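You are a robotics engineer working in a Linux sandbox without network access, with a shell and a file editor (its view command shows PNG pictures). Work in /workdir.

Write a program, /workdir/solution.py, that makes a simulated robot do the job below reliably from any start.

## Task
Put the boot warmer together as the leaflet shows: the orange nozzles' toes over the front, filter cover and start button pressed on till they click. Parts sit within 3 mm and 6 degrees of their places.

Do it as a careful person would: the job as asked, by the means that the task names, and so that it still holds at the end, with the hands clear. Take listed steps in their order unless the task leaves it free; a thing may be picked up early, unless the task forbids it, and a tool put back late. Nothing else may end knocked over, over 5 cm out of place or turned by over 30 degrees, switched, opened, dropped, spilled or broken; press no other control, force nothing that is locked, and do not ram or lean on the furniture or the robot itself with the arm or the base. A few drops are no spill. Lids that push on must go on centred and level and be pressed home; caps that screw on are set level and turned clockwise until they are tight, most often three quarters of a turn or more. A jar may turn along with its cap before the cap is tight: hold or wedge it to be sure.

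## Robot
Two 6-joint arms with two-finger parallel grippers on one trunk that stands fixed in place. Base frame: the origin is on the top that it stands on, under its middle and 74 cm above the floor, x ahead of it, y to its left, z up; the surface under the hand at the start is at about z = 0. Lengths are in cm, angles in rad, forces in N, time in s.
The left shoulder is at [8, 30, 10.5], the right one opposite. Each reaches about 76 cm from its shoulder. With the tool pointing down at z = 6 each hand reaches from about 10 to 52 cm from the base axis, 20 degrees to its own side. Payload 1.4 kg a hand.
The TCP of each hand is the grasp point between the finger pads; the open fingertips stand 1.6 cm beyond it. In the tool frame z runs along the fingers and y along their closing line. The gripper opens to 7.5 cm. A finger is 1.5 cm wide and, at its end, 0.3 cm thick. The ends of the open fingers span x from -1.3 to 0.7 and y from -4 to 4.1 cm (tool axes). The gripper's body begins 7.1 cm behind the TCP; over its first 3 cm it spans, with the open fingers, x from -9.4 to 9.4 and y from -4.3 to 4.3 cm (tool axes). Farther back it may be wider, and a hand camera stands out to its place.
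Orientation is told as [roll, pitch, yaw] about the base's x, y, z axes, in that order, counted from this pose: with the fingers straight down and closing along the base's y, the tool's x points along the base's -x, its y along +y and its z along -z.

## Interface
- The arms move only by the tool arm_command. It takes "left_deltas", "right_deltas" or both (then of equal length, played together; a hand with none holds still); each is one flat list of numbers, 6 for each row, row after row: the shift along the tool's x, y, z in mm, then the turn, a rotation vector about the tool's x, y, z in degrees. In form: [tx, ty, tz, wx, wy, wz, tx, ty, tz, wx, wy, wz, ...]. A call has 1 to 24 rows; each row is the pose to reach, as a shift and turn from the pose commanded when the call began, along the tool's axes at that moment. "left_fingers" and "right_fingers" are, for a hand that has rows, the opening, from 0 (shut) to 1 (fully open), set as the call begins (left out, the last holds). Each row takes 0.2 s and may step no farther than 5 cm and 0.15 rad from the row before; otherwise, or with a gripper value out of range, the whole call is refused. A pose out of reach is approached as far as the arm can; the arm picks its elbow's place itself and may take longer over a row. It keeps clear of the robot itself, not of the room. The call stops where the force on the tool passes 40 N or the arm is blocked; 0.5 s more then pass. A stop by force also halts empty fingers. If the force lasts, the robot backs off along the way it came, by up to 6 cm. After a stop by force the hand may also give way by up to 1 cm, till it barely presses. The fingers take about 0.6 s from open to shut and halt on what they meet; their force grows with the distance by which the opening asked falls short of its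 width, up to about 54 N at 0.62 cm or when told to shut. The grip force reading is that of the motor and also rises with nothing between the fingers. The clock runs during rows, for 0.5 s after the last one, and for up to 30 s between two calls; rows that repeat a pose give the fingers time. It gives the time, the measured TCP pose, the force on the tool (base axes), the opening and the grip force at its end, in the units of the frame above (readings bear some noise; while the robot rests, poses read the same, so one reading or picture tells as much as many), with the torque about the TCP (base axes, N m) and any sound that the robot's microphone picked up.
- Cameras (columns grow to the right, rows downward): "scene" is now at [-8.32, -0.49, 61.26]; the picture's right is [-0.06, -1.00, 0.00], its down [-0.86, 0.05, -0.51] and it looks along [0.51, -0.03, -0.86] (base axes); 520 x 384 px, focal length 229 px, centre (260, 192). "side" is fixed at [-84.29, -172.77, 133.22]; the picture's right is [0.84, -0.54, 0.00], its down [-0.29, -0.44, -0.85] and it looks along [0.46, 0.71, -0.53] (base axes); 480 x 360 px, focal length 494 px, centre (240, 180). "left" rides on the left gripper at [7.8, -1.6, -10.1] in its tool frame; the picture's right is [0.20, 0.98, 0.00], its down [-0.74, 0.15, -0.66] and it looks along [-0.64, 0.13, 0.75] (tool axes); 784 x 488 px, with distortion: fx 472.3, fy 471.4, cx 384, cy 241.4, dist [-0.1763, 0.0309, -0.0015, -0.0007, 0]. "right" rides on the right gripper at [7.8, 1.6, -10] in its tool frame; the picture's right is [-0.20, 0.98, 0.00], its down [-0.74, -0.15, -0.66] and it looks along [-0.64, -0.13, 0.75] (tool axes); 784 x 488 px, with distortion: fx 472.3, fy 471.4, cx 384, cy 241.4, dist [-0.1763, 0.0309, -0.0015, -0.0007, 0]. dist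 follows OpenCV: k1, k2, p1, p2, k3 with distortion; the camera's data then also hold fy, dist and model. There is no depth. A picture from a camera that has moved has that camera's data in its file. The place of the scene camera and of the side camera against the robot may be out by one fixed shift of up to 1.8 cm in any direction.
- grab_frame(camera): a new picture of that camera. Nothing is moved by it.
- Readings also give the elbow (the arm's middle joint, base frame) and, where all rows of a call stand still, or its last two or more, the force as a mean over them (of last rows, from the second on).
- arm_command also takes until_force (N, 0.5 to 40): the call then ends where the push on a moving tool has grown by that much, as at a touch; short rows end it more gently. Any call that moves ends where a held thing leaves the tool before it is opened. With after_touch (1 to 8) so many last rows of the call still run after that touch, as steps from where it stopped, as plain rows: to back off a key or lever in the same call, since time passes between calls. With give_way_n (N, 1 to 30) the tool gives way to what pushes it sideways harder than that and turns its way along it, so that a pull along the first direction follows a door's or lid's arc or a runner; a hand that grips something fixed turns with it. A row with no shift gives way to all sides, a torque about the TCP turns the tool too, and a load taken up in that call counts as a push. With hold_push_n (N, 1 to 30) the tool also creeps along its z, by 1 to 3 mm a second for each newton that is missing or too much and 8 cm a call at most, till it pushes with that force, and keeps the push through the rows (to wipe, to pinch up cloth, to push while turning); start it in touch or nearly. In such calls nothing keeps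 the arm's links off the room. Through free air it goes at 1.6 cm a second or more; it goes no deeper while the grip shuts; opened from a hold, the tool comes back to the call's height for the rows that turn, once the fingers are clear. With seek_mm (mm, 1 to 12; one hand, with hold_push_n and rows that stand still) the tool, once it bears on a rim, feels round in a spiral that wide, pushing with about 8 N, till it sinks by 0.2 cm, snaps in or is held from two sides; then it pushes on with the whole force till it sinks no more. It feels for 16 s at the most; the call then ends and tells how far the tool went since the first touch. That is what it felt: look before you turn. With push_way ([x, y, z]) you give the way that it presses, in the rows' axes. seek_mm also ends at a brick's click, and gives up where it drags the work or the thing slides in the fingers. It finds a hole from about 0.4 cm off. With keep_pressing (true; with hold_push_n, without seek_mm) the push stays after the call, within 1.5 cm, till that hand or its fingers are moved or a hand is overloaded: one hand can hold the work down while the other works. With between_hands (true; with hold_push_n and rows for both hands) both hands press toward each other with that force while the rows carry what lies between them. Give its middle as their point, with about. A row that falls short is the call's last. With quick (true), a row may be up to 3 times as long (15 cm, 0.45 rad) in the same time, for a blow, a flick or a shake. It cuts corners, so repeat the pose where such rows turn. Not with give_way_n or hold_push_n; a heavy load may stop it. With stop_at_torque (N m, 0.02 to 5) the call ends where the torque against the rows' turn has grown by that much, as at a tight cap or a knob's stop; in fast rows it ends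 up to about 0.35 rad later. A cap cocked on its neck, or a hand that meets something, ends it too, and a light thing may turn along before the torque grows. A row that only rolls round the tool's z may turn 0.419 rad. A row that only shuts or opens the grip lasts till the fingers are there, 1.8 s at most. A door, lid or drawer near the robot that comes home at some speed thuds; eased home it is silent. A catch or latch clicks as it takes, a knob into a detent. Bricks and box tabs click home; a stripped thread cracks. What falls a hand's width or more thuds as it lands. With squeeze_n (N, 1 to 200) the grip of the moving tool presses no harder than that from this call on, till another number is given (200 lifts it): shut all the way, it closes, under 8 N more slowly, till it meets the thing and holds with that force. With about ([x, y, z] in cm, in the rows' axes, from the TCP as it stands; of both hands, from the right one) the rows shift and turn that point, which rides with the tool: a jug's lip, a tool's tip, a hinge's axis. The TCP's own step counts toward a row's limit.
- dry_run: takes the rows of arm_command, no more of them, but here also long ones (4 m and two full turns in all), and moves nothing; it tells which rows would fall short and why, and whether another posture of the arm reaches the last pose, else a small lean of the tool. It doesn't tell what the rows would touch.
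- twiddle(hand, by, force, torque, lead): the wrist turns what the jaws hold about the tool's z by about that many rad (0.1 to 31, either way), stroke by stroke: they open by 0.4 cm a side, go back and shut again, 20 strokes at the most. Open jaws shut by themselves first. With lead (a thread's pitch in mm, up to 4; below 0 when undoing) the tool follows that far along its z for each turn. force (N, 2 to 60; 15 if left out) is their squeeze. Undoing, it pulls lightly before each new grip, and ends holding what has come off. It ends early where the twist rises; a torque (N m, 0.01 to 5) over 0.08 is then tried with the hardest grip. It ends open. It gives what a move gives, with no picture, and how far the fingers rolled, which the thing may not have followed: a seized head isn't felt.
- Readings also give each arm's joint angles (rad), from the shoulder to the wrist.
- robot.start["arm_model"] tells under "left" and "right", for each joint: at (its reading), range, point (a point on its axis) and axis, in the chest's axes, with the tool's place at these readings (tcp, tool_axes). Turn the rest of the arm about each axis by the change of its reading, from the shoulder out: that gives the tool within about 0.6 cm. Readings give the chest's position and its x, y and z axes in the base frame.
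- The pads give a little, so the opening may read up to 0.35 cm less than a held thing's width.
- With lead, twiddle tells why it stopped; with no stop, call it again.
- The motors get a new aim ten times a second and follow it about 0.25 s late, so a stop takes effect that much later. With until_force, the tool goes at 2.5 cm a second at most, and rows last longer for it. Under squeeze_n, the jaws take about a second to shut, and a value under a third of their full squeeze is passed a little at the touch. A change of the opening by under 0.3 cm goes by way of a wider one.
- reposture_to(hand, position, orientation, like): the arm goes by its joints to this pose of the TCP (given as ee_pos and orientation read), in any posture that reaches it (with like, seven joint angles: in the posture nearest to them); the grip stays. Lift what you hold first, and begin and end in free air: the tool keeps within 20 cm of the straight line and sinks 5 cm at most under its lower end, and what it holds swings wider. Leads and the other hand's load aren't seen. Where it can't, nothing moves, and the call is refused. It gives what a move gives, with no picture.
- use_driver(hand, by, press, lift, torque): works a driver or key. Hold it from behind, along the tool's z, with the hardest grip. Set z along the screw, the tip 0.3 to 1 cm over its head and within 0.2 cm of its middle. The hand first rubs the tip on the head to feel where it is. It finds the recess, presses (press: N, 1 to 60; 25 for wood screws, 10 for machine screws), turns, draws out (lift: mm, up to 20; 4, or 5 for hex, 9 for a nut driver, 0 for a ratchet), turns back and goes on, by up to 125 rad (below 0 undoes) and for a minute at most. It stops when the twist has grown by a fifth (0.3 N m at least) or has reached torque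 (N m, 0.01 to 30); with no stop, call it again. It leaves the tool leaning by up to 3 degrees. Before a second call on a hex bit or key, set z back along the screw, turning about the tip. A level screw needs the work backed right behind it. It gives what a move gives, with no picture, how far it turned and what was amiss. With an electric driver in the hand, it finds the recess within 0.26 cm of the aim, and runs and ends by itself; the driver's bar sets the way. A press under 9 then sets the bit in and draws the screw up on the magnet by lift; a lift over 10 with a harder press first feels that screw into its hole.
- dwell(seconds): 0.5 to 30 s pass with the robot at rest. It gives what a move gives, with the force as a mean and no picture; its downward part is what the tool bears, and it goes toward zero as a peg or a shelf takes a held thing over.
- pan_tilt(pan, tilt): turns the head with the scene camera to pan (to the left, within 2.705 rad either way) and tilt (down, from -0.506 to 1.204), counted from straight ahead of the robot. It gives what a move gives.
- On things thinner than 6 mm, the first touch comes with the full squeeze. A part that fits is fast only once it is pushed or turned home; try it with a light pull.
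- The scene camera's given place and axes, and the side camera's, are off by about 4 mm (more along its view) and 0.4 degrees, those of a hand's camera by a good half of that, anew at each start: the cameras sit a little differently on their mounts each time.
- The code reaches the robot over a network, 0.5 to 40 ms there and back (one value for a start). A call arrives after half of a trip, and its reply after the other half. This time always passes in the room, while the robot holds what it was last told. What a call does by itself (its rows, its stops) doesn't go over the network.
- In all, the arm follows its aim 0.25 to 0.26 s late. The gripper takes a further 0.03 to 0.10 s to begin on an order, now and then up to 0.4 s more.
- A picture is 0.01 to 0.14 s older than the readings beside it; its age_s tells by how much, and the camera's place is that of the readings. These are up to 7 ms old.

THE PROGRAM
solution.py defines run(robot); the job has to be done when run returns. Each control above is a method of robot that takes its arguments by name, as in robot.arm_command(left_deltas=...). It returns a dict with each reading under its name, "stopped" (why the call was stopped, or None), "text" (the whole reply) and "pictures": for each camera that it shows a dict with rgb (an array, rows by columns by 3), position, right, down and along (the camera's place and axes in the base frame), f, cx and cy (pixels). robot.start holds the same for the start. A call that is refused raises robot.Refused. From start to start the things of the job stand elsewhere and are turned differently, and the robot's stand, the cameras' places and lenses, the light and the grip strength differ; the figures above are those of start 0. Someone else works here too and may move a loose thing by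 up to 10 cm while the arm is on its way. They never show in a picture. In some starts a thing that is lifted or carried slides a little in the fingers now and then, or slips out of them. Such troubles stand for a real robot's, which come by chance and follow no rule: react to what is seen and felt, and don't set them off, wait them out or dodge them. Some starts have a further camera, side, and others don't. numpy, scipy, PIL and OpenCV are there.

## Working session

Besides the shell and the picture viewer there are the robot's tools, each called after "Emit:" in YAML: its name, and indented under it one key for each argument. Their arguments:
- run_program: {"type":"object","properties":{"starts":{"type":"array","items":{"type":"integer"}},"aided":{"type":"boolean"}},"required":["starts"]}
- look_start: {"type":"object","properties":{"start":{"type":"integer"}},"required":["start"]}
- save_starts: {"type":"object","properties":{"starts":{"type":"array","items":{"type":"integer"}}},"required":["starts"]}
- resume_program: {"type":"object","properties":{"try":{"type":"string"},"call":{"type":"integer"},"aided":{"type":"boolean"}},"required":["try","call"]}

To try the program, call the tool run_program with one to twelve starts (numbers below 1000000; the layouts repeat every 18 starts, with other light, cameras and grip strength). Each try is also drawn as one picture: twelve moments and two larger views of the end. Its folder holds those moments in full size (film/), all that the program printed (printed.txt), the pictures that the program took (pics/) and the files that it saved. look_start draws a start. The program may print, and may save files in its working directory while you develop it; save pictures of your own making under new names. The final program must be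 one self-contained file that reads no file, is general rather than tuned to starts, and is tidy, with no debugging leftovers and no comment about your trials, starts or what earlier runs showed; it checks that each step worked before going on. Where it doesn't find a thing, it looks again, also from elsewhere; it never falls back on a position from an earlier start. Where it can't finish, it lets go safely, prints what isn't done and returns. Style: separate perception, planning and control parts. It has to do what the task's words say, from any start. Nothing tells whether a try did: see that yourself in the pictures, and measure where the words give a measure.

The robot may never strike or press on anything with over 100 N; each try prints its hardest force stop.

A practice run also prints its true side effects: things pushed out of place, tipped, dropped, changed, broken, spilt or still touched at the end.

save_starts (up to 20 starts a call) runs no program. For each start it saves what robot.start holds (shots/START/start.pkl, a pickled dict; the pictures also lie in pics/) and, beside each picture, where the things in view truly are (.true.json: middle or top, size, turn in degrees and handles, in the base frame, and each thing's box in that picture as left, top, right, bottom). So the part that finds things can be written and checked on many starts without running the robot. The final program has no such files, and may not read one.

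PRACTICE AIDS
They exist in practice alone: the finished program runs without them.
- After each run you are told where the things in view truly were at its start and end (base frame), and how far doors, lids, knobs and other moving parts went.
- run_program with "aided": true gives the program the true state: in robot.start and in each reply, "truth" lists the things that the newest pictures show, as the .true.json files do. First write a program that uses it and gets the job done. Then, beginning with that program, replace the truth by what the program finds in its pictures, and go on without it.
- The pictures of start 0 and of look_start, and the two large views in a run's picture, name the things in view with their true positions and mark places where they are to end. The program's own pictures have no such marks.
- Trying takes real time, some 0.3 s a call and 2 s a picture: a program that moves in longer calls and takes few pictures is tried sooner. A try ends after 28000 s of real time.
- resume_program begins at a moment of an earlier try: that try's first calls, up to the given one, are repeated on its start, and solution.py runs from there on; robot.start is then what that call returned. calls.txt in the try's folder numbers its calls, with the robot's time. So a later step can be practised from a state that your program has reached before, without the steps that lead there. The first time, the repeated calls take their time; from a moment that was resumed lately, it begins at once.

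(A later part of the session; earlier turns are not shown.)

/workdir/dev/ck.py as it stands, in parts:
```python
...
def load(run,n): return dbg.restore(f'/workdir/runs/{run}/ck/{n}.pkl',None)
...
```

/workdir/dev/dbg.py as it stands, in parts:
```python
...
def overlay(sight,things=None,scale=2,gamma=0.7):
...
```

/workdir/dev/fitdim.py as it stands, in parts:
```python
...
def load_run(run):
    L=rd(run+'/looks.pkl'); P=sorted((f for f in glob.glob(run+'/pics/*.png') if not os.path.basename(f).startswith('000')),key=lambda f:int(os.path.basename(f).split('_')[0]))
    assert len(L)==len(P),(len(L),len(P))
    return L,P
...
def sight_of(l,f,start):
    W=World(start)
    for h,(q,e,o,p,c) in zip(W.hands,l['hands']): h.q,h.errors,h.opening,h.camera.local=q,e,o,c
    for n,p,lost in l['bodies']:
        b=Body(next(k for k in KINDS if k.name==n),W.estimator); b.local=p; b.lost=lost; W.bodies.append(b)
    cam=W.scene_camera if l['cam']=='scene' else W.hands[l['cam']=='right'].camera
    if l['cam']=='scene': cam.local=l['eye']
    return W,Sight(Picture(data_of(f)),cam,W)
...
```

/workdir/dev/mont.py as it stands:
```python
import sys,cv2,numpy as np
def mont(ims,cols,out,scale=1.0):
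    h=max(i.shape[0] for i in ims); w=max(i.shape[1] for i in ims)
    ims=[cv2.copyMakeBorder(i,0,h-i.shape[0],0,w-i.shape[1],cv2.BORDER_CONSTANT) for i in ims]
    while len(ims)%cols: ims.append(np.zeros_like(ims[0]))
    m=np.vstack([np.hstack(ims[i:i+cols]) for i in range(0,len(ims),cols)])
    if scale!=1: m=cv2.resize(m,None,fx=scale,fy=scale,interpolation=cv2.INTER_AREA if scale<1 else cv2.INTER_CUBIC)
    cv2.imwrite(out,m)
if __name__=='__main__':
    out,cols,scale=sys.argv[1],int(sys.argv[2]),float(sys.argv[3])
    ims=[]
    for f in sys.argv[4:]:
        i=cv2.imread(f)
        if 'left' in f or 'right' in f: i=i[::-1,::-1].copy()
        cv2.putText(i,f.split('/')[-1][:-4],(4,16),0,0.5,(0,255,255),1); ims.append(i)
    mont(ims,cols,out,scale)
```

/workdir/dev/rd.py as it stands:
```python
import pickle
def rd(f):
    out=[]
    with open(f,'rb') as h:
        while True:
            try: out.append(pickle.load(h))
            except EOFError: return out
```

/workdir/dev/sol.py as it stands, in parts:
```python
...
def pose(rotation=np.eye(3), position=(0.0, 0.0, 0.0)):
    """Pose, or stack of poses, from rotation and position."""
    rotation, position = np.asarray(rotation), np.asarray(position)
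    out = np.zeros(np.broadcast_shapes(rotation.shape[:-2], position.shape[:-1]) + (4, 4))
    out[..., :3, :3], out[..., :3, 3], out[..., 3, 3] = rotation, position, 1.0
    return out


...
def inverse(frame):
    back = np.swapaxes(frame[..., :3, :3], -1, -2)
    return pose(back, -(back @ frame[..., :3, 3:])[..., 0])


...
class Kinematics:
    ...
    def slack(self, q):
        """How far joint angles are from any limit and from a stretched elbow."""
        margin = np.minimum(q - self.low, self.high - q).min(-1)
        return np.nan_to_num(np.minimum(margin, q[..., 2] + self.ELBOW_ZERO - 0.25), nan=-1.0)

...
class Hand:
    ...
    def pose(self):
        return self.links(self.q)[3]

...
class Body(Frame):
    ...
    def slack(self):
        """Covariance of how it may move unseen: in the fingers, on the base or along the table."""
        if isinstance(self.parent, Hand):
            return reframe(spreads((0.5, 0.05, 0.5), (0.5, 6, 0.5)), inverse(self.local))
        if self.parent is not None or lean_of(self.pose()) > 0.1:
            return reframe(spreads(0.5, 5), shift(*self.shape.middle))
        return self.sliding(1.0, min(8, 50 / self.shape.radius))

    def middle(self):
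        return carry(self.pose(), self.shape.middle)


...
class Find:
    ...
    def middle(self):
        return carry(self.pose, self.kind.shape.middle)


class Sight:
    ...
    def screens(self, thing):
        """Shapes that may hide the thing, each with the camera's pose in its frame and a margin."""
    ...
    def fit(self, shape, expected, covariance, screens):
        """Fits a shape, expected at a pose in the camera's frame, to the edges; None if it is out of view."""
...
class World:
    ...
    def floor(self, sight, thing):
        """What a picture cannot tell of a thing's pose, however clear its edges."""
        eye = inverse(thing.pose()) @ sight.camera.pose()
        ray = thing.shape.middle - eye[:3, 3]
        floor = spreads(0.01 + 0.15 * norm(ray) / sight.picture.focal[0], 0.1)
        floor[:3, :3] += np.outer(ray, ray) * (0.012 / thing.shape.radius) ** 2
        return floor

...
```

```bash
cd /workdir; cat src/30_perception.py | sed -n 471,906p
```

```text
    def explore(self, shape, placed, samples, covariance, blur):
        """Cross-entropy search for the twist that lays the outline on edges."""
        _, normals, lengths = self.trace(shape, placed, samples)
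        chosen = self.random.choice(len(samples), min(len(samples), 220), replace=False, p=lengths / lengths.sum())
        points, normals = shape.points[samples[chosen]], normals[chosen]
        covariance = covariance + 1e-9 * np.eye(6)
        prior, mean, scatter = np.linalg.inv(covariance), np.zeros(6), covariance
        for step in [b for b in (8.0, 5.0, 3.0) if b < blur] + [2.0, 1.2]:
            twists = self.random.multivariate_normal(mean, scatter, 1500 if blur > 8 else 600, method="eigh")
            twists[0] = mean
            pixels = self.picture.project(carry(placed @ from_twist(twists), points))
            scores = self.picture.edginess(pixels, normals, step).mean(1) - 0.003 * (twists @ prior * twists).sum(1)
            best = twists[np.argsort(-scores)[:len(twists) // 22]]
            mean, scatter = best[:len(best) // 3].mean(0), 1.2 * np.cov(best.T) + 1e-4 * covariance
        return mean

    def fit(self, shape, expected, covariance, screens):
        """Fits a shape, expected at a pose in the camera's frame, to the edges; None if it is out of view."""
        placed = expected
        samples, shown = self.outline(shape, placed, screens)
        if len(samples) < 12:
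            return None
        rates = self.pixel_rates(shape, placed, samples, self.trace(shape, placed, samples)[1])
        doubt = np.sqrt(np.percentile((rates @ covariance * rates).sum(1), 80))
        if doubt > 1.8:
            placed = expected @ from_twist(self.explore(shape, placed, samples, covariance, doubt))
        for number, sigma in enumerate((2.5, 2.0, 1.5, 1.2, 1.2)):
            if number in (0, 2):
                samples, shown = self.outline(shape, placed, screens)
                if len(samples) < 12:
                    return None
            pixels, normals, lengths = self.trace(shape, placed, samples)
            offsets, contrast = self.picture.nearest_edges(pixels, normals, shape.shade[samples], sigma)
            lengths = np.minimum(lengths / 8, 1)
            weights = edge_weight(offsets, contrast, sigma) * lengths / 1.2 ** 2
            rates = self.pixel_rates(shape, placed, samples, normals)
            information, pull = rates.T @ (rates * weights[:, None]), rates.T @ (offsets * weights)
            twist = to_twist(inverse(expected) @ placed)
            step = np.linalg.solve(np.eye(6) + covariance @ information, covariance @ pull - twist)
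            placed, pull = placed @ from_twist(step), pull - information @ step
        on_edge = contrast ** 4 / (contrast ** 4 + 0.014 ** 4) / (1 + (offsets / 1.1) ** 4)
        return Match(placed, information, pull, float(on_edge @ lengths / lengths.sum()), shown)

    def likeness(self, colour, pixels, fallen=False, shaded=False):
        """How well these pixels suit a colour given against the table's, from 0 to 1.

        What has fallen catches more light; white, and what may be in the hand's shadow, can be much darker.
        """
        if self.colours is None:
            logs = np.log(cv2.GaussianBlur(self.picture.rgb, (0, 0), 0.8) + 8)
            colours = np.dstack([logs[..., 0] - logs[..., 1], logs[..., 2] - logs[..., 1], logs.mean(2)])
            self.colours = colours - self.table_colour(colours)
        scatter = np.array([0.09, 0.09, 0.36 + 0.14 * fallen]) + np.array([0.2, 0.2, 0.25]) * norm(np.array(colour[:2]))
        offsets = self.colours[self.picture.cells(pixels)] - colour - 0.2 * fallen * UP
        offsets[..., 2] -= np.clip(offsets[..., 2], -0.7 * (shaded or colour[2] > 0), 0)
        return np.exp(-0.5 * norm(offsets / scatter) ** 2)

    def table_colour(self, colours):
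        points = carry(inverse(self.camera.pose()), box(np.arange(5, 52), np.arange(-45, 46), [0]))
        shown = self.in_view(points, self.screens(None))
        seen = colours[self.picture.cells(self.picture.project(points[shown]))] if shown.sum() > 30 else colours.reshape(-1, 3)
        low, high = np.percentile(seen[:, 2], (50, 90))
        return np.median(seen[(seen[:, 2] >= low) & (seen[:, 2] <= high)], 0)

    def colour_match(self, kind, placed, screens, shaded=False):
        """How well the colour within the outline suits a kind; None if too little of it is in view."""
        shape = kind.shape
        inner = carry(placed, shape.middle + 0.7 * (shape.skin - shape.middle))
        shown, fallen = self.in_view(inner, screens), lean_of(self.camera.pose() @ placed) > 0.5
        if shown.mean() < 0.25:
            return None
        return self.likeness(kind.colour, self.picture.project(inner[shown]), fallen, shaded).mean()

    def has_colour(self, body, match):
        """Whether the colour within a match does not speak against the body."""
        colour = self.colour_match(body.kind, match.pose, self.screens(body), self.camera is not self.world.scene_camera)
        return colour is None or colour > 0.07

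    def coarseness(self, placed):
        """Size of a pixel at a pose in the camera's frame."""
        return norm(placed[:3, 3]) / self.picture.focal[0]

    def on_table(self, kind, placed, screens):
        """Whether what surrounds a thing at this pose in the room has the table's colour."""
        x, y, _ = carry(placed, kind.shape.middle)
        around = carry(inverse(self.camera.pose()), ring(kind.shape.radius + 1.5, 0, x, y))
        shown = self.in_view(around, screens)
        return shown.sum() < 8 or np.percentile(self.likeness((0, 0, -0.2), self.picture.project(around[shown])), 70) > 0.3

    @staticmethod
    def grid_step(kind):
        return float(np.clip(kind.shape.radius / 7, 0.5, 1.3))

    def guesses(self, kind, rest, spots, count):
        """The likeliest poses of a kind that rests in that way on one of the spots."""
        shape, view, step = kind.shape, inverse(self.camera.pose()), self.grid_step(kind)
        middles = carry(view, spots + carry(rest, shape.middle))
        inner = ring(min(0.3 * shape.radius, 0.8 * shape.high[1]), 0, corners=6)
        around = self.picture.project(middles[:, None] + inner @ view[:3, :3].T)
        colour = self.likeness(kind.colour, around, lean_of(rest) > 0.5).mean(1)
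        keep = np.nonzero(self.in_view(middles, self.screens(None)) & (colour > 0.12))[0]
        upright_round = kind.symmetry == 0 and abs(rest[2, 2]) > 0.99
        yaws = np.arange(0, 2 * np.pi / max(kind.symmetry * (rest[2, 2] > 0.99), 1), 1.3 * step / shape.radius)
        yaws = np.zeros(1) if upright_round else yaws
        keep = keep[np.argsort(-colour[keep])[:60000 // len(yaws)]]
        if len(keep) == 0:
            return []
        blur = float(np.clip(np.round(0.4 * step * self.picture.focal[0] / np.median(middles[keep, 2])), 1.2, 8.0))
        poses = pose(position=spots[keep])[:, None] @ turn("z", yaws) @ rest
        scores = np.array([self.template_scores(shape, view @ poses[:, i], blur) for i in range(len(yaws))]).T
        scores += 0.15 * colour[keep, None]
        guesses = []
        while len(guesses) < count and scores.max() > 0:
            spot, yaw = np.unravel_index(np.argmax(scores), scores.shape)
            guesses.append(poses[spot, yaw])
            near = norm(spots[keep] - spots[keep[spot]]) < max(1.5, 0.25 * shape.radius)
            scores[np.ix_(near, np.cos(yaws - yaws[yaw]) > 0.7)] = 0
        return guesses

    def template_scores(self, shape, poses, blur):
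        ways = unit(inverse(poses)[:, :3, 3] - shape.middle)
        sectors = np.round(np.c_[np.arctan2(ways[:, 1], ways[:, 0]), np.arcsin(ways[:, 2])] / (10 * DEG)).astype(int)
        codes = sectors[:, 0] * 100 + sectors[:, 1]
        _, first, which = np.unique(codes, return_index=True, return_inverse=True)
        samples = np.array([shape.template(*sectors[i]) for i in first])[which]
        axes = np.swapaxes(poses[:, :3, :3], 1, 2)
        pixels, normals, _ = self.picture.trace(shape.points[samples] @ axes + poses[:, None, :3, 3], shape.steps[samples] @ axes)
        return self.picture.edginess(pixels, normals, blur).mean(1)

    def rate(self, kind, guess, slack, screens):
        """Fits a kind near a pose in the room, with a slack along the room's axes; returns the merit and the match."""
        slack = reframe(slack, pose(guess[:3, :3].T, kind.shape.middle))
        match = self.fit(kind.shape, inverse(self.camera.pose()) @ guess, slack, screens)
        colour = self.colour_match(kind, match.pose, screens) if match else None
        if colour is None:
            return 0.0, None
        by_shape = np.clip(1 - 2.2 * self.coarseness(match.pose), 0.45, 0.8)
        dbg.candidate(kind, guess, match, colour, match.support * min(1, by_shape + colour) * min(1, 0.3 + match.shown))  #dbg
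        return match.support * min(1, by_shape + colour) * min(1, 0.3 + match.shown), match

    def find_on_table(self, kind, rests):
        """Candidates for a kind that rests on the table in one of these ways."""
        finds, screens, step = [], self.screens(None), self.grid_step(kind)
        spots = box(*(np.arange(*span, step) for span in TABLE), [0])
        slack = spreads(step * np.array([0.8, 0.8, 0.24]), (0.4, 0.4, 75 * step / kind.shape.radius))
        for rest in rests:
            for guess in self.guesses(kind, rest, spots, 4 + 3 * kind.count):
                merit, match = self.rate(kind, guess, slack, screens)
                if match and self.on_table(kind, guess, screens):
                    found = self.camera.pose() @ match.pose
                    level = turn("z", yaw_of(found @ inverse(guess))) @ guess
                    level[:2, 3] = found[:2, 3]
                    finds.append(Find(kind, merit, level, match))
        return finds

    def find_on_base(self, kind, seats):
        """Candidates for a kind that has fallen on the base, against it or into one of the seats.

        With so many poses to choose from, a chance match is likelier, so their merit is marked down.
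        """
        base, screens, step = self.world.base, self.screens(None), self.grid_step(kind)
        spots = box(np.arange(-19, 19, step), np.arange(-13, 13, step), [0])
        spots[:, 2] = np.where((np.abs(spots) < BASE.shape.high + 1).all(1), DECK + 0.8, 0.5)
        slack = spreads((0.7, 0.7, 1.2), (10, 10, 75 * step / kind.shape.radius))
        rated = [self.rate(kind, guess, slack, screens) for rest in kind.rests(propped=True)
                 for guess in self.guesses(kind, rest, carry(base.pose(), spots), 3)]
        rated += [self.rate(kind, base.pose() @ seat @ shift(z=height), share * slack, screens)
                  for seat in seats for height, share in ((0, 0.02), (1, 0.3), (2, 1.0))]
        placed = [(merit, self.camera.pose() @ match.pose, match) for merit, match in rated if match]
        return [Find(kind, merit - 0.03 - 0.02 * lean_of(found), found, match, base) for merit, found, match in placed]


class World:
    """What is known of the room: the arms, the cameras and the things."""

    GOOD_SUPPORT, FAIR_SUPPORT, POOR_SUPPORT = 0.72, 0.55, 0.42
    GOOD_MERIT, FAIR_MERIT = 0.68, 0.45

    def __init__(self, start):
        self.estimator = Filter()
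        self.hands = [Hand(name, start, self.estimator) for name in ("left", "right")]
        self.scene_camera = SceneCamera(self.estimator)
        self.plates = [Plate(hand) for hand in self.hands]
        self.bodies = []
        self.steps = leaflet_steps()
        self.slots = [slot for step in self.steps for slot in step]
        self.phantoms = []  # kind and place of what a close look did not bear out

    def other(self, hand):
        return self.hands[1 - self.hands.index(hand)]

    def all_of(self, kind):
        return [body for body in self.bodies if body.kind is kind]

    @property
    def base(self):
        return self.all_of(BASE)[0]

    def on_base(self):
        return [body for body in self.bodies if isinstance(body.parent, Body)]

    def adrift(self, kind):
        """The things of a kind that are lost, and neither held nor taken to be on their seats."""
        return [body for body in self.all_of(kind) if body.lost and not body.seated and body.parent not in self.hands]

    def doubted(self):
        """The things that are due for a close look, those that have just turned up first."""
        return sorted((body for body in self.bodies if body.doubted), key=lambda body: body.lost)

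    def missing(self):
        """The kinds of which not all are accounted for."""
        return [kind for kind in KINDS if len(self.all_of(kind)) - len(self.adrift(kind)) < kind.count]

    def give_up(self, body):
        """Takes it that a close look has not borne a body out."""
        body.lost = True
        self.phantoms.append((body.kind, body.middle()))

    def disproofs(self, kind, point):
        """How often a close look has not found that kind at a point."""
        return sum(what is kind and norm(spot - point) < 1.5 for what, spot in self.phantoms)

    def sight(self, camera, data):
        picture = Picture(data)
        camera.take(picture)
        return Sight(picture, camera, self)

    def match(self, sight, thing, extra=0.0):
        covariance = self.estimator.uncertainty(thing, sight.camera) + extra + self.floor(sight, thing)
        return sight.fit(thing.shape, inverse(sight.camera.pose()) @ thing.pose(), covariance, sight.screens(thing))

    def floor(self, sight, thing):
        """What a picture cannot tell of a thing's pose, however clear its edges."""
        eye = inverse(thing.pose()) @ sight.camera.pose()
        ray = thing.shape.middle - eye[:3, 3]
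        floor = spreads(0.01 + 0.15 * norm(ray) / sight.picture.focal[0], 0.1)
        floor[:3, :3] += np.outer(ray, ray) * (0.012 / thing.shape.radius) ** 2
        return floor

    def fuse(self, sight, thing, match):
        self.estimator.fuse(thing, sight.camera, match, self.floor(sight, thing))

    def refresh(self, sight, subject=None):
        """Refines all that a picture shows, the biggest first; tells whether it shows the subject."""
        eye = sight.camera.pose()[:3, 3]
        bodies = sorted((body for body in self.bodies if body.kind is not LEAFLET),
                        key=lambda body: -body.shape.radius / norm(body.middle() - eye))
        if sight.camera is not self.scene_camera and not self.bears_out(sight, bodies):
            dbg.log("DOUBT", sight.camera.name)  #dbg
            sight.camera.parent.doubt()
        seen = [body for body in bodies if self.track(sight, body, body is subject)]
        self.drop_doubles()
        return subject in seen and not subject.lost

    def drop_doubles(self):
        """Where two bodies have been fitted to one thing, one that lies loose is in truth elsewhere."""
        for first, second in itertools.permutations(self.bodies, 2):
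            if first.kind is second.kind and second.parent is None and not first.lost:
                second.lost |= norm(first.middle() - second.middle()) < 2.5

    def bears_out(self, sight, bodies):
        """Whether a picture agrees with the things on the table; if not, its camera is not where it seems."""
        votes = []
        for body in bodies:
            match = self.match(sight, body) if body.parent is None and not body.lost else None
            if match and match.shown > 0.4:
                votes.append(match.support > 0.65)
            if votes.count(True) == 2 or votes.count(False) == 2:
                break
        return votes.count(False) < 2

    def track(self, sight, body, closely):
        """Refines a body's pose and tells whether it was seen; it may have moved a little, or be lost."""
        match, slack = self.match(sight, body), None
        if match is None or isinstance(body.parent, Body) and body.parent.lost:
            return False
        clear_view = match.shown > 0.15 if closely else match.shown > 0.4 and body.parent not in self.hands
        if clear_view and (closely or not body.seated):
            match, slack = self.rematch(sight, body, match, (0.9, 0.7) if closely else (0.75, 0.6))
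        if body.kind.pitch and match.shown > 0.5 and match.support < 0.88:
            match = self.realign(sight, body, match)
        dbg.tracked(sight, body, match, slack)  #dbg
        if body.seated and clear_view and match.support < self.GOOD_SUPPORT:
            body.lost |= not sight.has_colour(body, match)
        if match.support < (self.GOOD_SUPPORT if body.lost else self.FAIR_SUPPORT):
            body.lost |= clear_view and (closely or match.support < self.POOR_SUPPORT)
            return False
        if body.lost and not (clear_view and self.can_be(sight, body, match)):
            return False
        if slack is not None:
            body.loosen(slack)
            body.seated = False
        at_rest = body.parent is None and slack is None and not body.lost and body.kind is not BASE
        if not (at_rest and sight.camera is self.scene_camera):  # the same view would only repeat its errors
            self.fuse(sight, body, match)
        body.lost = False
        return True

    def rematch(self, sight, body, match, enough):
        """A clearly better match, near or farther off, with the slack that it takes; else the given one."""
        taken, expected = None, carry(match.pose, body.shape.skin)
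        for slack, support in zip((body.slack(), 9 * body.slack()), enough):
            other = self.match(sight, body, slack) if match.support < support else None
            if other is None or other.support < max(match.support + 0.08, 0.65) or other.shown < 0.6 * match.shown:
                continue
            aside = norm(np.cross(unit(expected), carry(other.pose, body.shape.skin))).max()
            if aside > 0.35 if body.seated else self.can_be(sight, body, other):
                match, taken = other, slack
        return match, taken

    def realign(self, sight, body, match):
        """A row of like features also matches one pitch off; moves the body along if that suits clearly better."""
        for step in (shift(x=body.kind.pitch), shift(x=-body.kind.pitch)):
            other = sight.fit(body.shape, match.pose @ step, self.floor(sight, body), sight.screens(body))
            dbg.realigned(sight, body, match, other)  #dbg
            if other and other.support > match.support + 0.11 and other.shown > 0.6 * match.shown:
                body.local, body.seated = body.local @ step, False
                return other
        return match

    def can_be(self, sight, body, match):
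        """Whether a match of a loose body has its colour and a place that is free for it."""
        if body.seated or body.parent in self.hands:
            return True
        placed = sight.camera.pose() @ match.pose
        return sight.has_colour(body, match) and self.has_room(sight, body.kind, placed, body, body.parent is not None)

    def hear(self, hand, sound):
        """A snap latches the part that is nearest to the hand, and a pop undoes that."""
        parts = self.all_of(BUTTON) + self.all_of(COVER)
        for word in re.findall("snap|click|pop", sound) if parts else []:
            min(parts, key=lambda part: norm(part.middle() - hand.pose()[:3, 3])).latched = word != "pop"

    def see_robot(self, sight):
        """Learns how a camera sits from the parts of the robot that it sees."""
        for part in self.plates if sight.camera is self.scene_camera else sight.camera.parent.fingers():
            match = self.match(sight, part)
            dbg.tracked(sight, part, match)  #dbg
            if match and match.support > self.FAIR_SUPPORT:
                self.estimator.fuse(part, sight.camera, match, spreads(0.06, 0.6))

    def has_room(self, sight, kind, placed, itself=None, on_base=False):
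        """Whether a thing can be at this pose: not in another or in line with it, in the robot or behind the leaflet.

        The head's camera is not believed where a close look has found nothing.
        """
        skin, middle, eye = carry(placed, kind.shape.skin), carry(placed, kind.shape.middle), sight.camera.pose()[:3, 3]
        if sight.camera is self.scene_camera and self.disproofs(kind, middle):
            return False
        balls = np.vstack([POLE_BALLS[:1]] + [hand.foot() for hand in self.hands])
        if (norm(skin[:, None] - balls[:, :3]) < balls[:, 3] - 2).any():
            return False
        for leaflet in self.all_of(LEAFLET):
            x, y, z = carry(inverse(leaflet.pose()), skin).T
            if ((x > 0.5 + z) & (np.abs(y) < leaflet.shape.high[1])).any():
                return False
        others = [body for body in self.bodies if body.located and body.kind is not LEAFLET
                  and (itself is None or itself not in (body, body.parent))]
        if any(body.kind is kind and norm(np.cross(unit(middle - eye), body.middle() - eye)) < 1.5 for body in others):
            return False
        cores = [(body.shape, carry(inverse(body.pose()), (skin + middle) / 2)) for body in others]
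        if on_base:
            return all(shape.distance(core).mean() > -0.6 for shape, core in cores)
        return all(shape.box_distance(core).min() > 0 for shape, core in cores)

    def admits(self, sight, find):
        return find.kind in self.missing() and self.has_room(sight, find.kind, find.pose, on_base=find.base is not None)

    def discover(self, sight, caution=0.45):
        """Looks through a picture for what is missing, and returns the doubtful finds.

        What was seen before may have fallen over, or on the base. The coarser a find's pixels,
        the more caution asks of it.
        """
        for kinds in ([BASE], [LEAFLET, PAN], KINDS[3:], KINDS[2:]):
            finds = []
            for kind in filter(kinds.__contains__, self.missing()):
                finds += sight.find_on_table(kind, kind.rests() if self.adrift(kind) else kind.rests()[:1])
                if kind.grips and self.adrift(kind) and self.base.located and sight.camera is not self.scene_camera:
                    finds += sight.find_on_base(kind, [slot.seat for slot in self.slots if slot.kind is kind and not slot.part])
            for find in sorted(finds, key=lambda find: -find.merit):
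                coarseness = sight.coarseness(find.match.pose) * min(1, 6 / find.kind.shape.radius)
                enough = self.GOOD_MERIT + caution * coarseness + 0.05 * self.disproofs(find.kind, find.middle())
                if find.merit > enough and self.admits(sight, find):
                    self.adopt(sight, find)
        return [find for find in finds if find.merit > self.FAIR_MERIT and self.admits(sight, find)]

    def adopt(self, sight, find):
        if self.adrift(find.kind):
            body = min(self.adrift(find.kind), key=lambda body: norm(body.middle() - find.middle()))
            body.doubted = find.base is not None or lean_of(find.pose) > 0.1
        else:
            body = Body(find.kind, self.estimator)
            self.bodies.append(body)
        body.set_down(find.pose, 3.0, 10)
        if find.base:
            body.attach(find.base, inverse(find.base.pose()) @ find.pose, spreads(3.0, 10))
        self.fuse(sight, body, find.match)
        doubt = sight.coarseness(find.match.pose) + 2 * (1 - find.match.support * find.match.shown)
        body.loosen(body.slack() if find.base else body.sliding(doubt, 20 * doubt / find.kind.shape.radius))


class SearchMap:
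    """Where on the table or on the base the missing things are likeliest to be."""

    def __init__(self, world, overview):
        self.spots = box(np.arange(0, 64, 2.5), np.arange(-66, 67, 2.5), [1.5])
        self.chance = np.where(overview.shows(self.spots), 0.1, 1.0)
        adrift = [body for kind in KINDS for body in world.adrift(kind)]
        for body in world.bodies:
            local = carry(inverse(body.pose()), self.spots)
            if body in adrift:
                self.chance += 3 * self.around(body.middle(), 9)
            elif body.kind is LEAFLET:
                self.chance[(local[:, 0] > 0) & (np.abs(local[:, 1]) < body.shape.high[1])] = 0
            elif body.kind is BASE:
                deck = body.shape.box_distance(local) < 0.5
                self.spots[deck, 2] = DECK + 2.5
                self.chance[deck] = (self.chance[deck] + 1) * bool(adrift)

    def around(self, point, radius):
        return np.exp(-0.5 * (norm((self.spots - point)[:, :2]) / radius) ** 2)

    def note(self, finds, weight):
        """Raises the chances at doubtful finds."""
        for find in finds:
            self.chance = np.maximum(self.chance, weight * find.merit ** 3 * self.around(find.middle(), 2.5))

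    def best_spot(self):
        spot = self.spots[np.argmax(np.exp(-0.5 * (cdist(self.spots, self.spots) / 7) ** 2) @ self.chance)]
        self.chance[norm(self.spots - spot) < 9] *= 0.2
        return spot

    def rule_out(self, sight):
        self.chance[sight.shows(self.spots) & (norm(self.spots - sight.camera.pose()[:3, 3]) < 50)] *= 0.1
```

```bash
cd /workdir; python3 dev/mont.py v/a.png 2 0.6 runs/025_start163/ov/123.jpg runs/025_start163/ov/124.jpg 2>&1 | tail -2; ls v/a.png
```

```text
v/a.png
```

View /workdir/v/a.png

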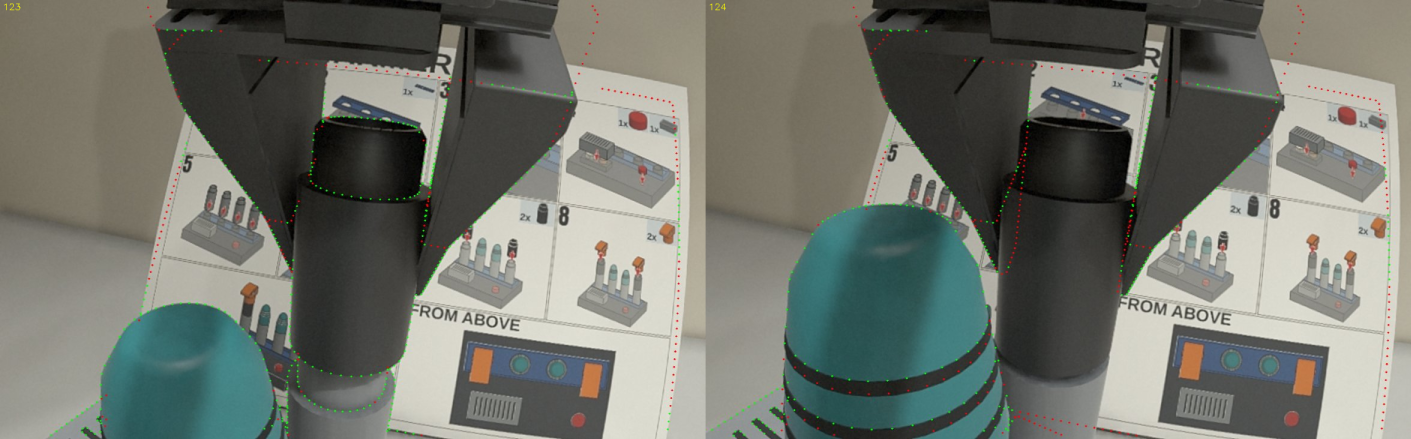

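```bash
cd /workdir; grep -E "LOOK 12[234] " runs/025_start163/log.txt; cat dev/t_crop.py; sed -n 1,200p dev/dbg.py
```

```text
#334 LOOK 122 left teal:0.96/0.1 black:0.75/0.8 grey:0.74/0.5 cover:0.52/0.0 | err base[ 0.14  0.38 -0.13]t0/0.0 black[0.11 0.28 0.1 ]t0/2.7
#337 LOOK 123 left teal:0.93/0.3 black:0.94/0.8 grey:0.86/0.3 cover:0.86/0.1 | err base[ 0.16  0.4  -0.13]t0/0.0 black[0.16 0.39 0.07]t3/2.7
#341 LOOK 124 left teal:0.64/0.6 black:0.50/0.8 grey:0.32/0.7 cover:0.90/0.1 | err base[ 0.14  0.37 -0.13]t0/0.0 black[0.16 0.32 0.02]t0/0.2 LOST:grey LOST:black
# t_crop.py kindprefix out run:n ... : raw crop and overlay crop round a body
from fitdim import *
dbg.LOG[0]=open('/dev/null','w')
start=pickle.load(open('/workdir/shots/0/start.pkl','rb')); cols=[]; C={}
for a in sys.argv[2:]:
    run,n=a.split(':'); n=int(n)
    if run not in C: C[run]=load_run('/workdir/runs/'+run)
    L,Pp=C[run]; W,s=sight_of(L[n],Pp[n],start)
    bs=[b for b in W.bodies if b.kind.name.startswith(sys.argv[1])]; b=max(bs,key=lambda b:b.middle()[2])
    Pc=inverse(s.camera.pose())@b.pose(); mid=carry(Pc,b.shape.middle); u=s.picture.project(mid); r=int(1.25*b.shape.radius*s.picture.focal[0]/mid[2])
    sc=200/(2*r); M=np.array([[sc,0,100-sc*u[0]],[0,sc,100-sc*u[1]]])
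    raw=cv2.warpAffine(s.picture.rgb.astype('uint8')[...,::-1].copy(),M,(200,200),flags=cv2.INTER_CUBIC); ov=raw.copy()
    sm,_=s.outline(b.shape,Pc,s.screens(b))
    if len(sm)>1:
        p,nn,_=s.trace(b.shape,Pc,sm); o,c=s.picture.nearest_edges(p,nn,b.shape.shade[sm],1.2)
        for q,aa,g in zip(p,o,c): cv2.circle(ov,tuple(np.round(M@np.r_[q,1]).astype(int)),1,(0,200,0) if g>0.014 and abs(aa)<1.1 else (0,0,255),-1)
    f=(lambda x:x[::-1,::-1]) if L[n]['cam']!='scene' else (lambda x:x)
    cols.append(np.vstack([f(raw),f(ov)]))
cv2.imwrite('/workdir/v/a.png',np.hstack(cols))
import numpy as np, cv2, pickle, time, os
from scipy.spatial.transform import Rotation as Rot
LOG=[None]; CAND=[]; TRACK=[]; ST=dict(n=0,calls=0,truth=None,t0=time.time(),job=None,data=None)
np.set_printoptions(suppress=True,linewidth=200)
SAVE=os.environ.get('NOSAVE') is None
def log(*a):
    if LOG[0] is None: LOG[0]=open('log.txt','w')
    print(*a,file=LOG[0],flush=True)
def start(job): ST['job']=job
def candidate(kind,level,match,colour,merit): CAND.append((kind.name,level,match.support,match.shown,colour,merit))
def name(b): return b.kind.name.split()[0 if b.kind.name.split()[0] not in('filter','start','drip') else 1][:5] if hasattr(b,'kind') else 'fing'
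def tracked(sight,body,match,moved=None):
    if match: TRACK.append(f'{name(body)}:{match.support:.2f}/{match.shown:.1f}'+('*' if moved is not None else '')+('?' if getattr(body,'lost',0) else ''))
SEEN={}
def realigned(sight,body,match,other):
    if other and other.support>match.support-0.03: TRACK.append(f'[ALIAS {name(body)} {match.support:.2f}/{match.shown:.1f}>{other.support:.2f}/{other.shown:.1f}]')
def found(job):
    W=job.world; new=[b for b in W.bodies if not b.lost and SEEN.get(id(b),True)]
    for b in W.bodies: SEEN[id(b)]=b.lost
    if new or W.missing(): log('FOUND',*[f"{name(b)}{np.round(b.middle(),1)}t{np.degrees(np.arccos(np.clip(b.pose()[2,2],-1,1))):.0f}" for b in new],'MISSING',[k.name for k in W.missing()])
def frame(reply): ST['truth']=reply.get('truth'); ST['calls']+=1; ST['data']=reply['pictures']
def tw(T): return np.r_[T[:3,3],np.degrees(Rot.from_matrix(T[:3,:3]).as_rotvec())]
def moved(arm,r,n,opt):
    ST['calls']+=1; h=arm.name; H=arm.hand
    ex={k:v for k,v in r.items() if not k.startswith(('left','right','chest','head')) and k not in('text','pictures','truth','time','stopped')}
    d=H.read_pose[:3,3]-arm.aim[:3,3]; a=np.degrees(Rot.from_matrix(H.read_pose[:3,:3]@arm.aim[:3,:3].T).as_rotvec())
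    log(f"#{ST['calls']} {r['time']:.0f} {h[0]} n{n}",np.round(H.pose()[:3,3],2),'lag',np.round(d,2),np.round(a,1),'F',np.round(r[h+'_wrist_force']).astype(int),f"o{r[h+'_opening']} g{r[h+'_grip_force']:.0f}",{k.split('_')[-1]:(round(v,2) if isinstance(v,float) else v) for k,v in opt.items()} or '',r['stopped'] or '',ex or '')
    if r.get('truth'): ST['mtruth']=r['truth']
    with open('moves.pkl','ab') as f: pickle.dump(dict(h=h,aim=arm.aim,read=H.read_pose,r={k:v for k,v in r.items() if k!='pictures'},n=n,opt=opt,call=ST['calls']),f)
def transfer(T):
    if T is None: log('TRANSFER none'); return
    log(f"TRANSFER {T.body.kind.name} {T.hand.name} at {np.round(T.body.pose()[:3,3],1)} -> {'slot' if T.slot else 'table'} {np.round(T.goal[:3,3],1)} lean {np.degrees(np.arccos(np.clip(T.goal[2,2],-1,1))):.0f} tilt {np.degrees(np.arctan2(np.hypot(*T.grasp.tool[:2,2]),-T.grasp.tool[2,2])):.0f} wide {T.grasp.wide:.1f} cost {T.cost:.1f} real {time.time()-ST['t0']:.0f}s")
NAME={'boot warmer base':'base','drip pan':'drip pan','long grey tube':'grey tube','short black tube':'black tube','orange boot nozzle':'orange nozzle','teal glove nozzle':'teal nozzle','air filter':'air filter','cedar cartridge':'cedar cartridge','filter cover':'filter cover','start button':'start button'}
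def looked(job,sight):
    W=job.world; out=[]
    T=ST['truth']
    if isinstance(T,dict): T=T.get('things')
    for t in T or []:
        c=[b for b in W.bodies if b.kind.name==NAME.get(t['name'])]
        if c:
            b=min(c,key=lambda b:np.linalg.norm(b.middle()-t['centre'])); d=b.middle()-t['centre']
            if b.parent in W.hands or b.kind.name=='base' or np.linalg.norm(d)>1.5: out.append(f"{name(b)}{np.round(d,2)}t{t.get('tilt')}/{np.degrees(np.arccos(min(1,b.pose()[2,2]))):.1f}")
    for b in W.bodies:
        if b.lost: SEEN[id(b)]=True; out.append('LOST:'+name(b))
    log(f"#{ST['calls']} LOOK {ST['n']} {sight.camera.name}",' '.join(TRACK),'| err' if out else '',*out); TRACK.clear()
    if SAVE:
        os.makedirs('ov',exist_ok=True); cv2.imwrite(f"ov/{ST['n']:03d}.jpg",overlay(sight,scale=2 if sight.camera.name=='scene' else 1.5),[1,85])
        with open('looks.pkl','ab') as f: pickle.dump(dict(n=ST['n'],call=ST['calls'],cam=sight.camera.name,eye=sight.camera.pose(),truth=T,bodies=[(b.kind.name,b.pose(),b.lost) for b in W.bodies],hands=[(h.q.copy(),h.errors.copy(),h.opening,h.pose(),h.camera.local) for h in W.hands]),f)
    ST['n']+=1
def overlay(sight,things=None,scale=2,gamma=0.7):
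    pic=sight.picture; inv=np.linalg.inv
    im=cv2.resize(((pic.rgb[...,::-1]/255.)**gamma*255).astype('uint8'),None,fx=scale,fy=scale,interpolation=cv2.INTER_CUBIC)
    eye=sight.camera.pose()
    if things is None: things=[b for b in sight.world.bodies if not b.lost]+(sight.camera.parent.fingers() if sight.camera.name!='scene' else [])
    for b in things:
        P=inv(eye)@b.pose(); sm,_=sight.outline(b.shape,P,sight.screens(b))
        if len(sm)<2: continue
        u,n,L=sight.trace(b.shape,P,sm); o,c=pic.nearest_edges(u,n,b.shape.shade[sm],1.2)
        for p,a,g in zip(u,o,c): cv2.circle(im,tuple(np.round((p*scale+(scale-1)/2)*4).astype(int)),4,(0,255,0) if g>0.014 and abs(a)<1.1 else (0,0,255),-1,cv2.LINE_AA,2)
    return im[::-1,::-1].copy() if pic.lens.any() else im

# ---- checkpoints and experiments
import io
G={}
def _names():
    d={k:v for k,v in G.items() if isinstance(v,type) or callable(v) and getattr(v,'__module__','')==G['__name__']}
    for k in G['KINDS']: d['kind:'+k.name]=k; d['shape:'+k.name]=k.shape
    return d
def checkpoint(job):
    ids={id(v):k for k,v in _names().items()}; ids[id(job.robot)]='robot'
    class P(pickle.Pickler):
        def persistent_id(self,o): return ids.get(id(o))
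    os.makedirs('ck',exist_ok=True)
    with open(f"ck/{ST['calls']}.pkl",'wb') as f: P(f).dump(job)
    log('CHECKPOINT',ST['calls'])
def restore(path,robot):
    d=_names(); d['robot']=robot
    class U(pickle.Unpickler):
        def persistent_load(self,k): return d[k]
    ST['calls']=int(os.path.basename(path)[:-4]); job=U(open(path,'rb')).load(); ST['job']=job
    return job
def experiment(robot,g):
    G.update(g)
    if not os.path.exists('/workdir/dev/exp.py'): return False
    e=dict(g); exec(compile(open('/workdir/dev/exp.py').read(),'exp.py','exec'),e); e['experiment'](robot); return True

# ---- fault injection (practice only): dev/faults.json = {"lift": p, "hover": p, "kinds": [...], "most": n}
import json
FAULT=dict(done=set(),rng=None,n=0)
def fault(job,stage,transfer):
    if not os.path.exists('/workdir/dev/faults.json'): return
    cfg=json.load(open('/workdir/dev/faults.json')); body=transfer.body
    if FAULT['rng'] is None: FAULT['rng']=np.random.default_rng(int(abs(job.robot.start['left_ee_pos'][0]*1000+job.robot.start['right_ee_pos'][2]*100))+cfg.get('seed',0))
    rng=FAULT['rng']; key=(stage,job.world.bodies.index(body))
    if key in FAULT['done'] or FAULT['n']>=cfg.get('most',99) or cfg.get('kinds') and body.kind.name not in cfg['kinds']: return
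    FAULT['done'].add(key)
    if rng.random()>cfg.get(stage,0): return
    FAULT['n']+=1; arm=job.arms[transfer.hand]; H=transfer.hand; g=G
    up,tilt=(rng.uniform(*cfg.get('up',(1,5))),rng.uniform(*cfg.get('tilt',(5,35)))) if stage=='lift' else (1.0,rng.uniform(0,10))
    side=np.r_[rng.normal(0,cfg.get('side',2),2),0] if stage=='hover' else np.zeros(3)
    log(f'FAULT {stage} {body.kind.name} up {up:.1f} tilt {tilt:.0f}'); print(f'FAULT {stage} {body.kind.name}.')
    arm.glide(g['shift'](z=up)@H.pose()); arm.glide(g['shift'](*side)@H.pose()@g['turn']('y',np.radians(tilt)))
    H.held=None; arm.grip(min(7.5,H.opening+0.8)); H.held=body
    if stage=='lift': arm.glide(g['shift'](z=cfg.get('after',2))@H.pose())
    raise g['Setback']('fault injected')
```

```bash
cd /workdir/dev; cat fitdim.py | head -40; cat > t_x.py <<'E'
from fitdim import *
dbg.LOG[0]=open('/dev/null','w')
start=pickle.load(open('/workdir/shots/0/start.pkl','rb'))
L,Pp=load_run('/workdir/runs/025_start163')
ims=[]
for n in (123,124):
    W,s=sight_of(L[n],Pp[n],start)
    for b in W.bodies: b.lost=False
    ims.append(dbg.overlay(s,scale=1.5))
    print(n,[np.round(dbg.tw(h.camera.local),2) for h in W.hands][:1])
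cv2.imwrite('/workdir/v/a.png',np.hstack([i[100:,150:900] for i in ims]))
E
python3 t_x.py
```

```text
"""fit shape parameters on stored looks"""
import sys,os,json,glob; sys.path.insert(0,'/workdir/dev'); os.environ['NOSAVE']='1'
import numpy as np, pickle, cv2, sol, dbg
from sol import *
from rd import rd
from PIL import Image
np.set_printoptions(suppress=True,linewidth=200,precision=3)
def load_run(run):
    L=rd(run+'/looks.pkl'); P=sorted((f for f in glob.glob(run+'/pics/*.png') if not os.path.basename(f).startswith('000')),key=lambda f:int(os.path.basename(f).split('_')[0]))
    assert len(L)==len(P),(len(L),len(P))
    return L,P
def data_of(f):
    d=json.load(open(f[:-4]+'.json')); d['rgb']=np.array(Image.open(f).convert('RGB')); return d
def sight_of(l,f,start):
    W=World(start)
    for h,(q,e,o,p,c) in zip(W.hands,l['hands']): h.q,h.errors,h.opening,h.camera.local=q,e,o,c
    for n,p,lost in l['bodies']:
        b=Body(next(k for k in KINDS if k.name==n),W.estimator); b.local=p; b.lost=lost; W.bodies.append(b)
    cam=W.scene_camera if l['cam']=='scene' else W.hands[l['cam']=='right'].camera
    if l['cam']=='scene': cam.local=l['eye']
    return W,Sight(Picture(data_of(f)),cam,W)
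def resid(s,shape,placed,screens,cov=spreads(0.15,1.0)):
    m=s.fit(shape,placed,cov,screens)
    if m is None: return None,None,None
    sm,_=s.outline(shape,m.pose,screens); u,n,L=s.trace(shape,m.pose,sm); o,c=s.picture.nearest_edges(u,n,shape.shade[sm],1.5)
    return m,(np.minimum(o*o,2.0**2)*(c>0.014)+4*(c<=0.014))@L/L.sum(),(sm,u,n,o,c)
123 [array([  8.14,  -1.67, -10.47, -34.38, -28.18,  74.76])]
124 [array([  8.14,  -1.67, -10.47, -34.37, -28.18,  74.76])]
```

View /workdir/v/a.png

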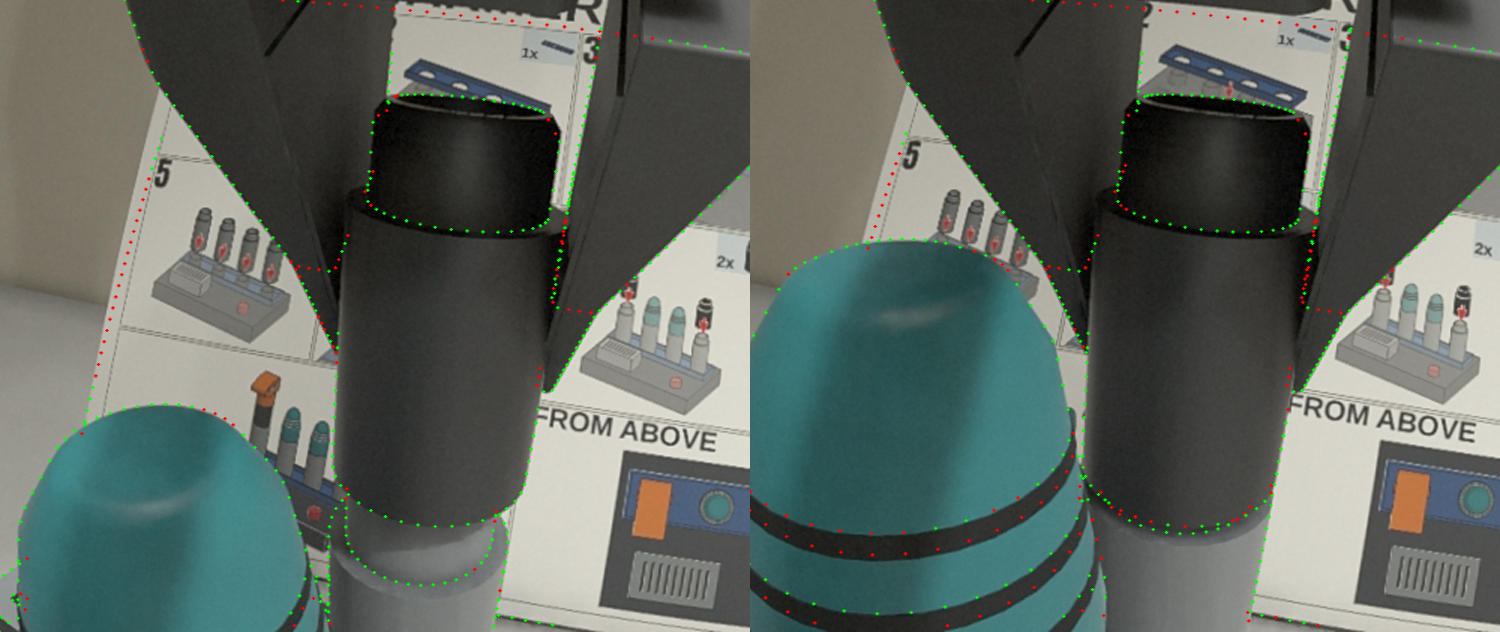

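```bash
cd /workdir/dev; cat > t_x.py <<'E'
from fitdim import *
dbg.LOG[0]=open('/dev/null','w')
start=pickle.load(open('/workdir/shots/0/start.pkl','rb'))
L,Pp=load_run('/workdir/runs/025_start163')
for n in (122,123,124):
    W,s=sight_of(L[n],Pp[n],start)
    for b in W.bodies: b.lost=False
    b=max((b for b in W.bodies if b.kind.name.startswith('black')),key=lambda b:b.middle()[2])
    H=W.hands[0]; H.held=b; P=b.pose(); b.parent=H; b.local=inverse(H.pose())@P
    E=inverse(s.camera.pose())@b.pose()
    for name,c in (('floor',W.floor(s,b)),('.03',0.03*b.slack()+W.floor(s,b)),('.1',0.1*b.slack()+W.floor(s,b)),('1',b.slack()+W.floor(s,b)),('9',9*b.slack()+W.floor(s,b))):
        out=[]
        for k in range(4):
            m=s.fit(b.shape,E,c,s.screens(b)); out.append(f'{m.support:.2f} {np.round(dbg.tw(inverse(E)@m.pose)[:3],2)}')
        print(n,name,*out)
E
python3 t_x.py
```

```text
122 floor 0.75 [-0.01 -0.01 -0.  ] 0.75 [-0.01 -0.01 -0.  ] 0.75 [-0.01 -0.01 -0.  ] 0.75 [-0.01 -0.01 -0.  ]
122 .03 0.92 [-0.11 -0.01  0.03] 0.91 [-0.11 -0.01  0.03] 0.92 [-0.11 -0.01  0.03] 0.91 [-0.09 -0.01  0.02]
122 .1 0.91 [-0.1  -0.01  0.02] 0.91 [-0.1  -0.01  0.02] 0.91 [-0.1  -0.01  0.02] 0.91 [-0.1  -0.01  0.02]
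122 1 0.91 [-0.1  -0.02  0.02] 0.91 [-0.1  -0.02  0.02] 0.91 [-0.1  -0.02  0.02] 0.91 [-0.1  -0.02  0.02]
122 9 0.92 [-0.1  -0.02  0.02] 0.92 [-0.1  -0.02  0.02] 0.92 [-0.1  -0.02  0.02] 0.91 [-0.1  -0.02  0.02]
123 floor 0.93 [-0.01 -0.01 -0.  ] 0.93 [-0.01 -0.01 -0.  ] 0.93 [-0.01 -0.01 -0.  ] 0.93 [-0.01 -0.01 -0.  ]
123 .03 0.76 [ 0.06 -0.01 -0.02] 0.75 [ 0.06 -0.01 -0.02] 0.76 [ 0.06 -0.01 -0.02] 0.76 [ 0.06 -0.01 -0.02]
123 .1 0.77 [ 0.07 -0.01 -0.02] 0.77 [ 0.07 -0.01 -0.02] 0.77 [ 0.06 -0.01 -0.02] 0.77 [ 0.06 -0.01 -0.02]
123 1 0.77 [ 0.07 -0.   -0.02] 0.77 [ 0.07 -0.   -0.02] 0.77 [ 0.07 -0.   -0.02] 0.77 [ 0.07 -0.   -0.02]
123 9 0.77 [ 0.07 -0.   -0.02] 0.77 [ 0.07 -0.   -0.02] 0.77 [ 0.07 -0.   -0.02] 0.77 [ 0.07 -0.   -0.02]
124 floor 0.84 [-0.01 -0.01  0.  ] 0.84 [-0.01 -0.01  0.  ] 0.84 [-0.01 -0.01  0.  ] 0.84 [-0.01 -0.01  0.  ]
124 .03 0.48 [-0.1  -0.02 -0.  ] 0.49 [-0.11 -0.02  0.  ] 0.52 [-0.08 -0.01 -0.01] 0.52 [-0.08 -0.02 -0.01]
124 .1 0.51 [-0.1  -0.02 -0.  ] 0.51 [-0.13 -0.02  0.  ] 0.49 [-0.14 -0.02  0.01] 0.50 [-0.13 -0.02  0.01]
124 1 0.51 [-0.17 -0.02  0.01] 0.50 [-0.16 -0.02  0.01] 0.52 [-0.19 -0.02  0.02] 0.50 [-0.16 -0.02  0.01]
124 9 0.51 [-0.24 -0.02  0.02] 0.57 [-0.31 -0.04  0.03] 0.51 [-0.24 -0.02  0.02] 0.52 [-0.17 -0.02  0.01]
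```

```bash
cd /workdir/dev; cat > t_x.py <<'E'
from fitdim import *
dbg.LOG[0]=open('/dev/null','w')
start=pickle.load(open('/workdir/shots/0/start.pkl','rb'))
L,Pp=load_run('/workdir/runs/025_start163')
ims=[]
for n in (124,123):
    W,s=sight_of(L[n],Pp[n],start)
    for b in W.bodies: b.lost=False
    b=max((b for b in W.bodies if b.kind.name.startswith('black')),key=lambda b:b.middle()[2])
    H=W.hands[0]; H.held=b; P=b.pose(); b.parent=H; b.local=l0=inverse(H.pose())@P
    E=inverse(s.camera.pose())@b.pose()
    for name,c in (('floor',W.floor(s,b)),('.1',0.1*b.slack()+W.floor(s,b))):
        b.local=l0
        m=s.fit(b.shape,E,c,s.screens(b)); print(np.round(dbg.tw(inverse(E)@m.pose),2), m.support, m.shown, np.round(inverse(m.pose)[:3,3],2))
        b.local=l0@inverse(E)@m.pose
        ims.append(dbg.overlay(s,[b],scale=1.5)[150:680,460:760])
cv2.imwrite('/workdir/v/a.png',np.hstack(ims))
E
python3 t_x.py; grep -n "def outline" -A32 ../src/20_models.py
```

```text
[-0.01 -0.01  0.    0.    0.01  0.  ] 0.8375357773696829 0.7719298245614035 [-12.24  -1.49   8.56]
[-0.12 -0.02  0.   -0.05 -1.26  0.01] 0.5322902288998284 0.8181818181818182 [-11.94  -1.48   8.82]
[-0.01 -0.01 -0.   -0.01 -0.    0.  ] 0.9339535416591203 0.7719298245614035 [-12.24  -1.49   8.56]
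[ 0.07 -0.01 -0.02  0.03 -2.02  0.01] 0.7719755614617118 0.8376623376623377 [-12.    -1.48   9.01]
98:    def outline(self, eye, finest):
99-        """Indices of the samples that the eye sees as silhouette or as drawn edges no finer than that."""
100-        rays = unit(eye - self.points)
101-        a, b = (rays * self.normal_a).sum(1), (rays * self.normal_b).sum(1)
102-        facing = np.maximum(a, b)
103-        drawn = self.drawn & (facing > 0.12) & (self.width * np.maximum(facing, 0.12) > finest)
104-        shown = np.nonzero(((a > 0) != (b > 0)) | drawn)[0]
105-        return shown[~self.hides(eye, self.points[shown], own_piece=self.piece_of[shown])]
106-
107-    def hides(self, eye, points, grow=-0.03, own_piece=None):
108-        """Which points the shape, grown by a margin, hides from the eye."""
109-        rays = points - eye
110-        hidden = np.zeros(len(points), bool)
111-        for number, (planes, centre, half) in enumerate(zip(self.planes, self.centres, self.halves)):
112-            along = np.clip(rays @ (centre - eye) / (rays * rays).sum(1), 0, 1)
113-            near = (norm(eye + rays * along[:, None] - centre) < norm(half) + abs(grow)) & ~hidden
114-            if own_piece is not None:
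115-                near &= own_piece != number
116-            if near.any():
117-                slope = rays[near] @ planes[:, :3].T
118-                cut = (grow - planes[:, :3] @ eye - planes[:, 3]) / np.where(np.abs(slope) < 1e-9, 1e-9, slope)
119-                enters = np.where(slope < 0, cut, 0).max(1, initial=0)
120-                hidden[near] = enters < np.where(slope >= 0, cut, 1).min(1, initial=1)
121-        return hidden
122-
123-    def template(self, sector, level, count=48):
124-        """Evenly spread samples of the outline seen from a direction given in steps of 10 degrees."""
125-        if (sector, level) not in self.templates:
126-            around, rise = sector * 10 * DEG, level * 10 * DEG
127-            way = np.array([np.cos(around) * np.cos(rise), np.sin(around) * np.cos(rise), np.sin(rise)])
128-            shown = self.outline(self.middle + 60 * way, finest=0.5)
129-            length = np.cumsum(norm(np.cross(self.steps[shown], way)))
130-            self.templates[sector, level] = shown[np.searchsorted(length, (np.arange(count) + 0.5) / count * length[-1])]
```

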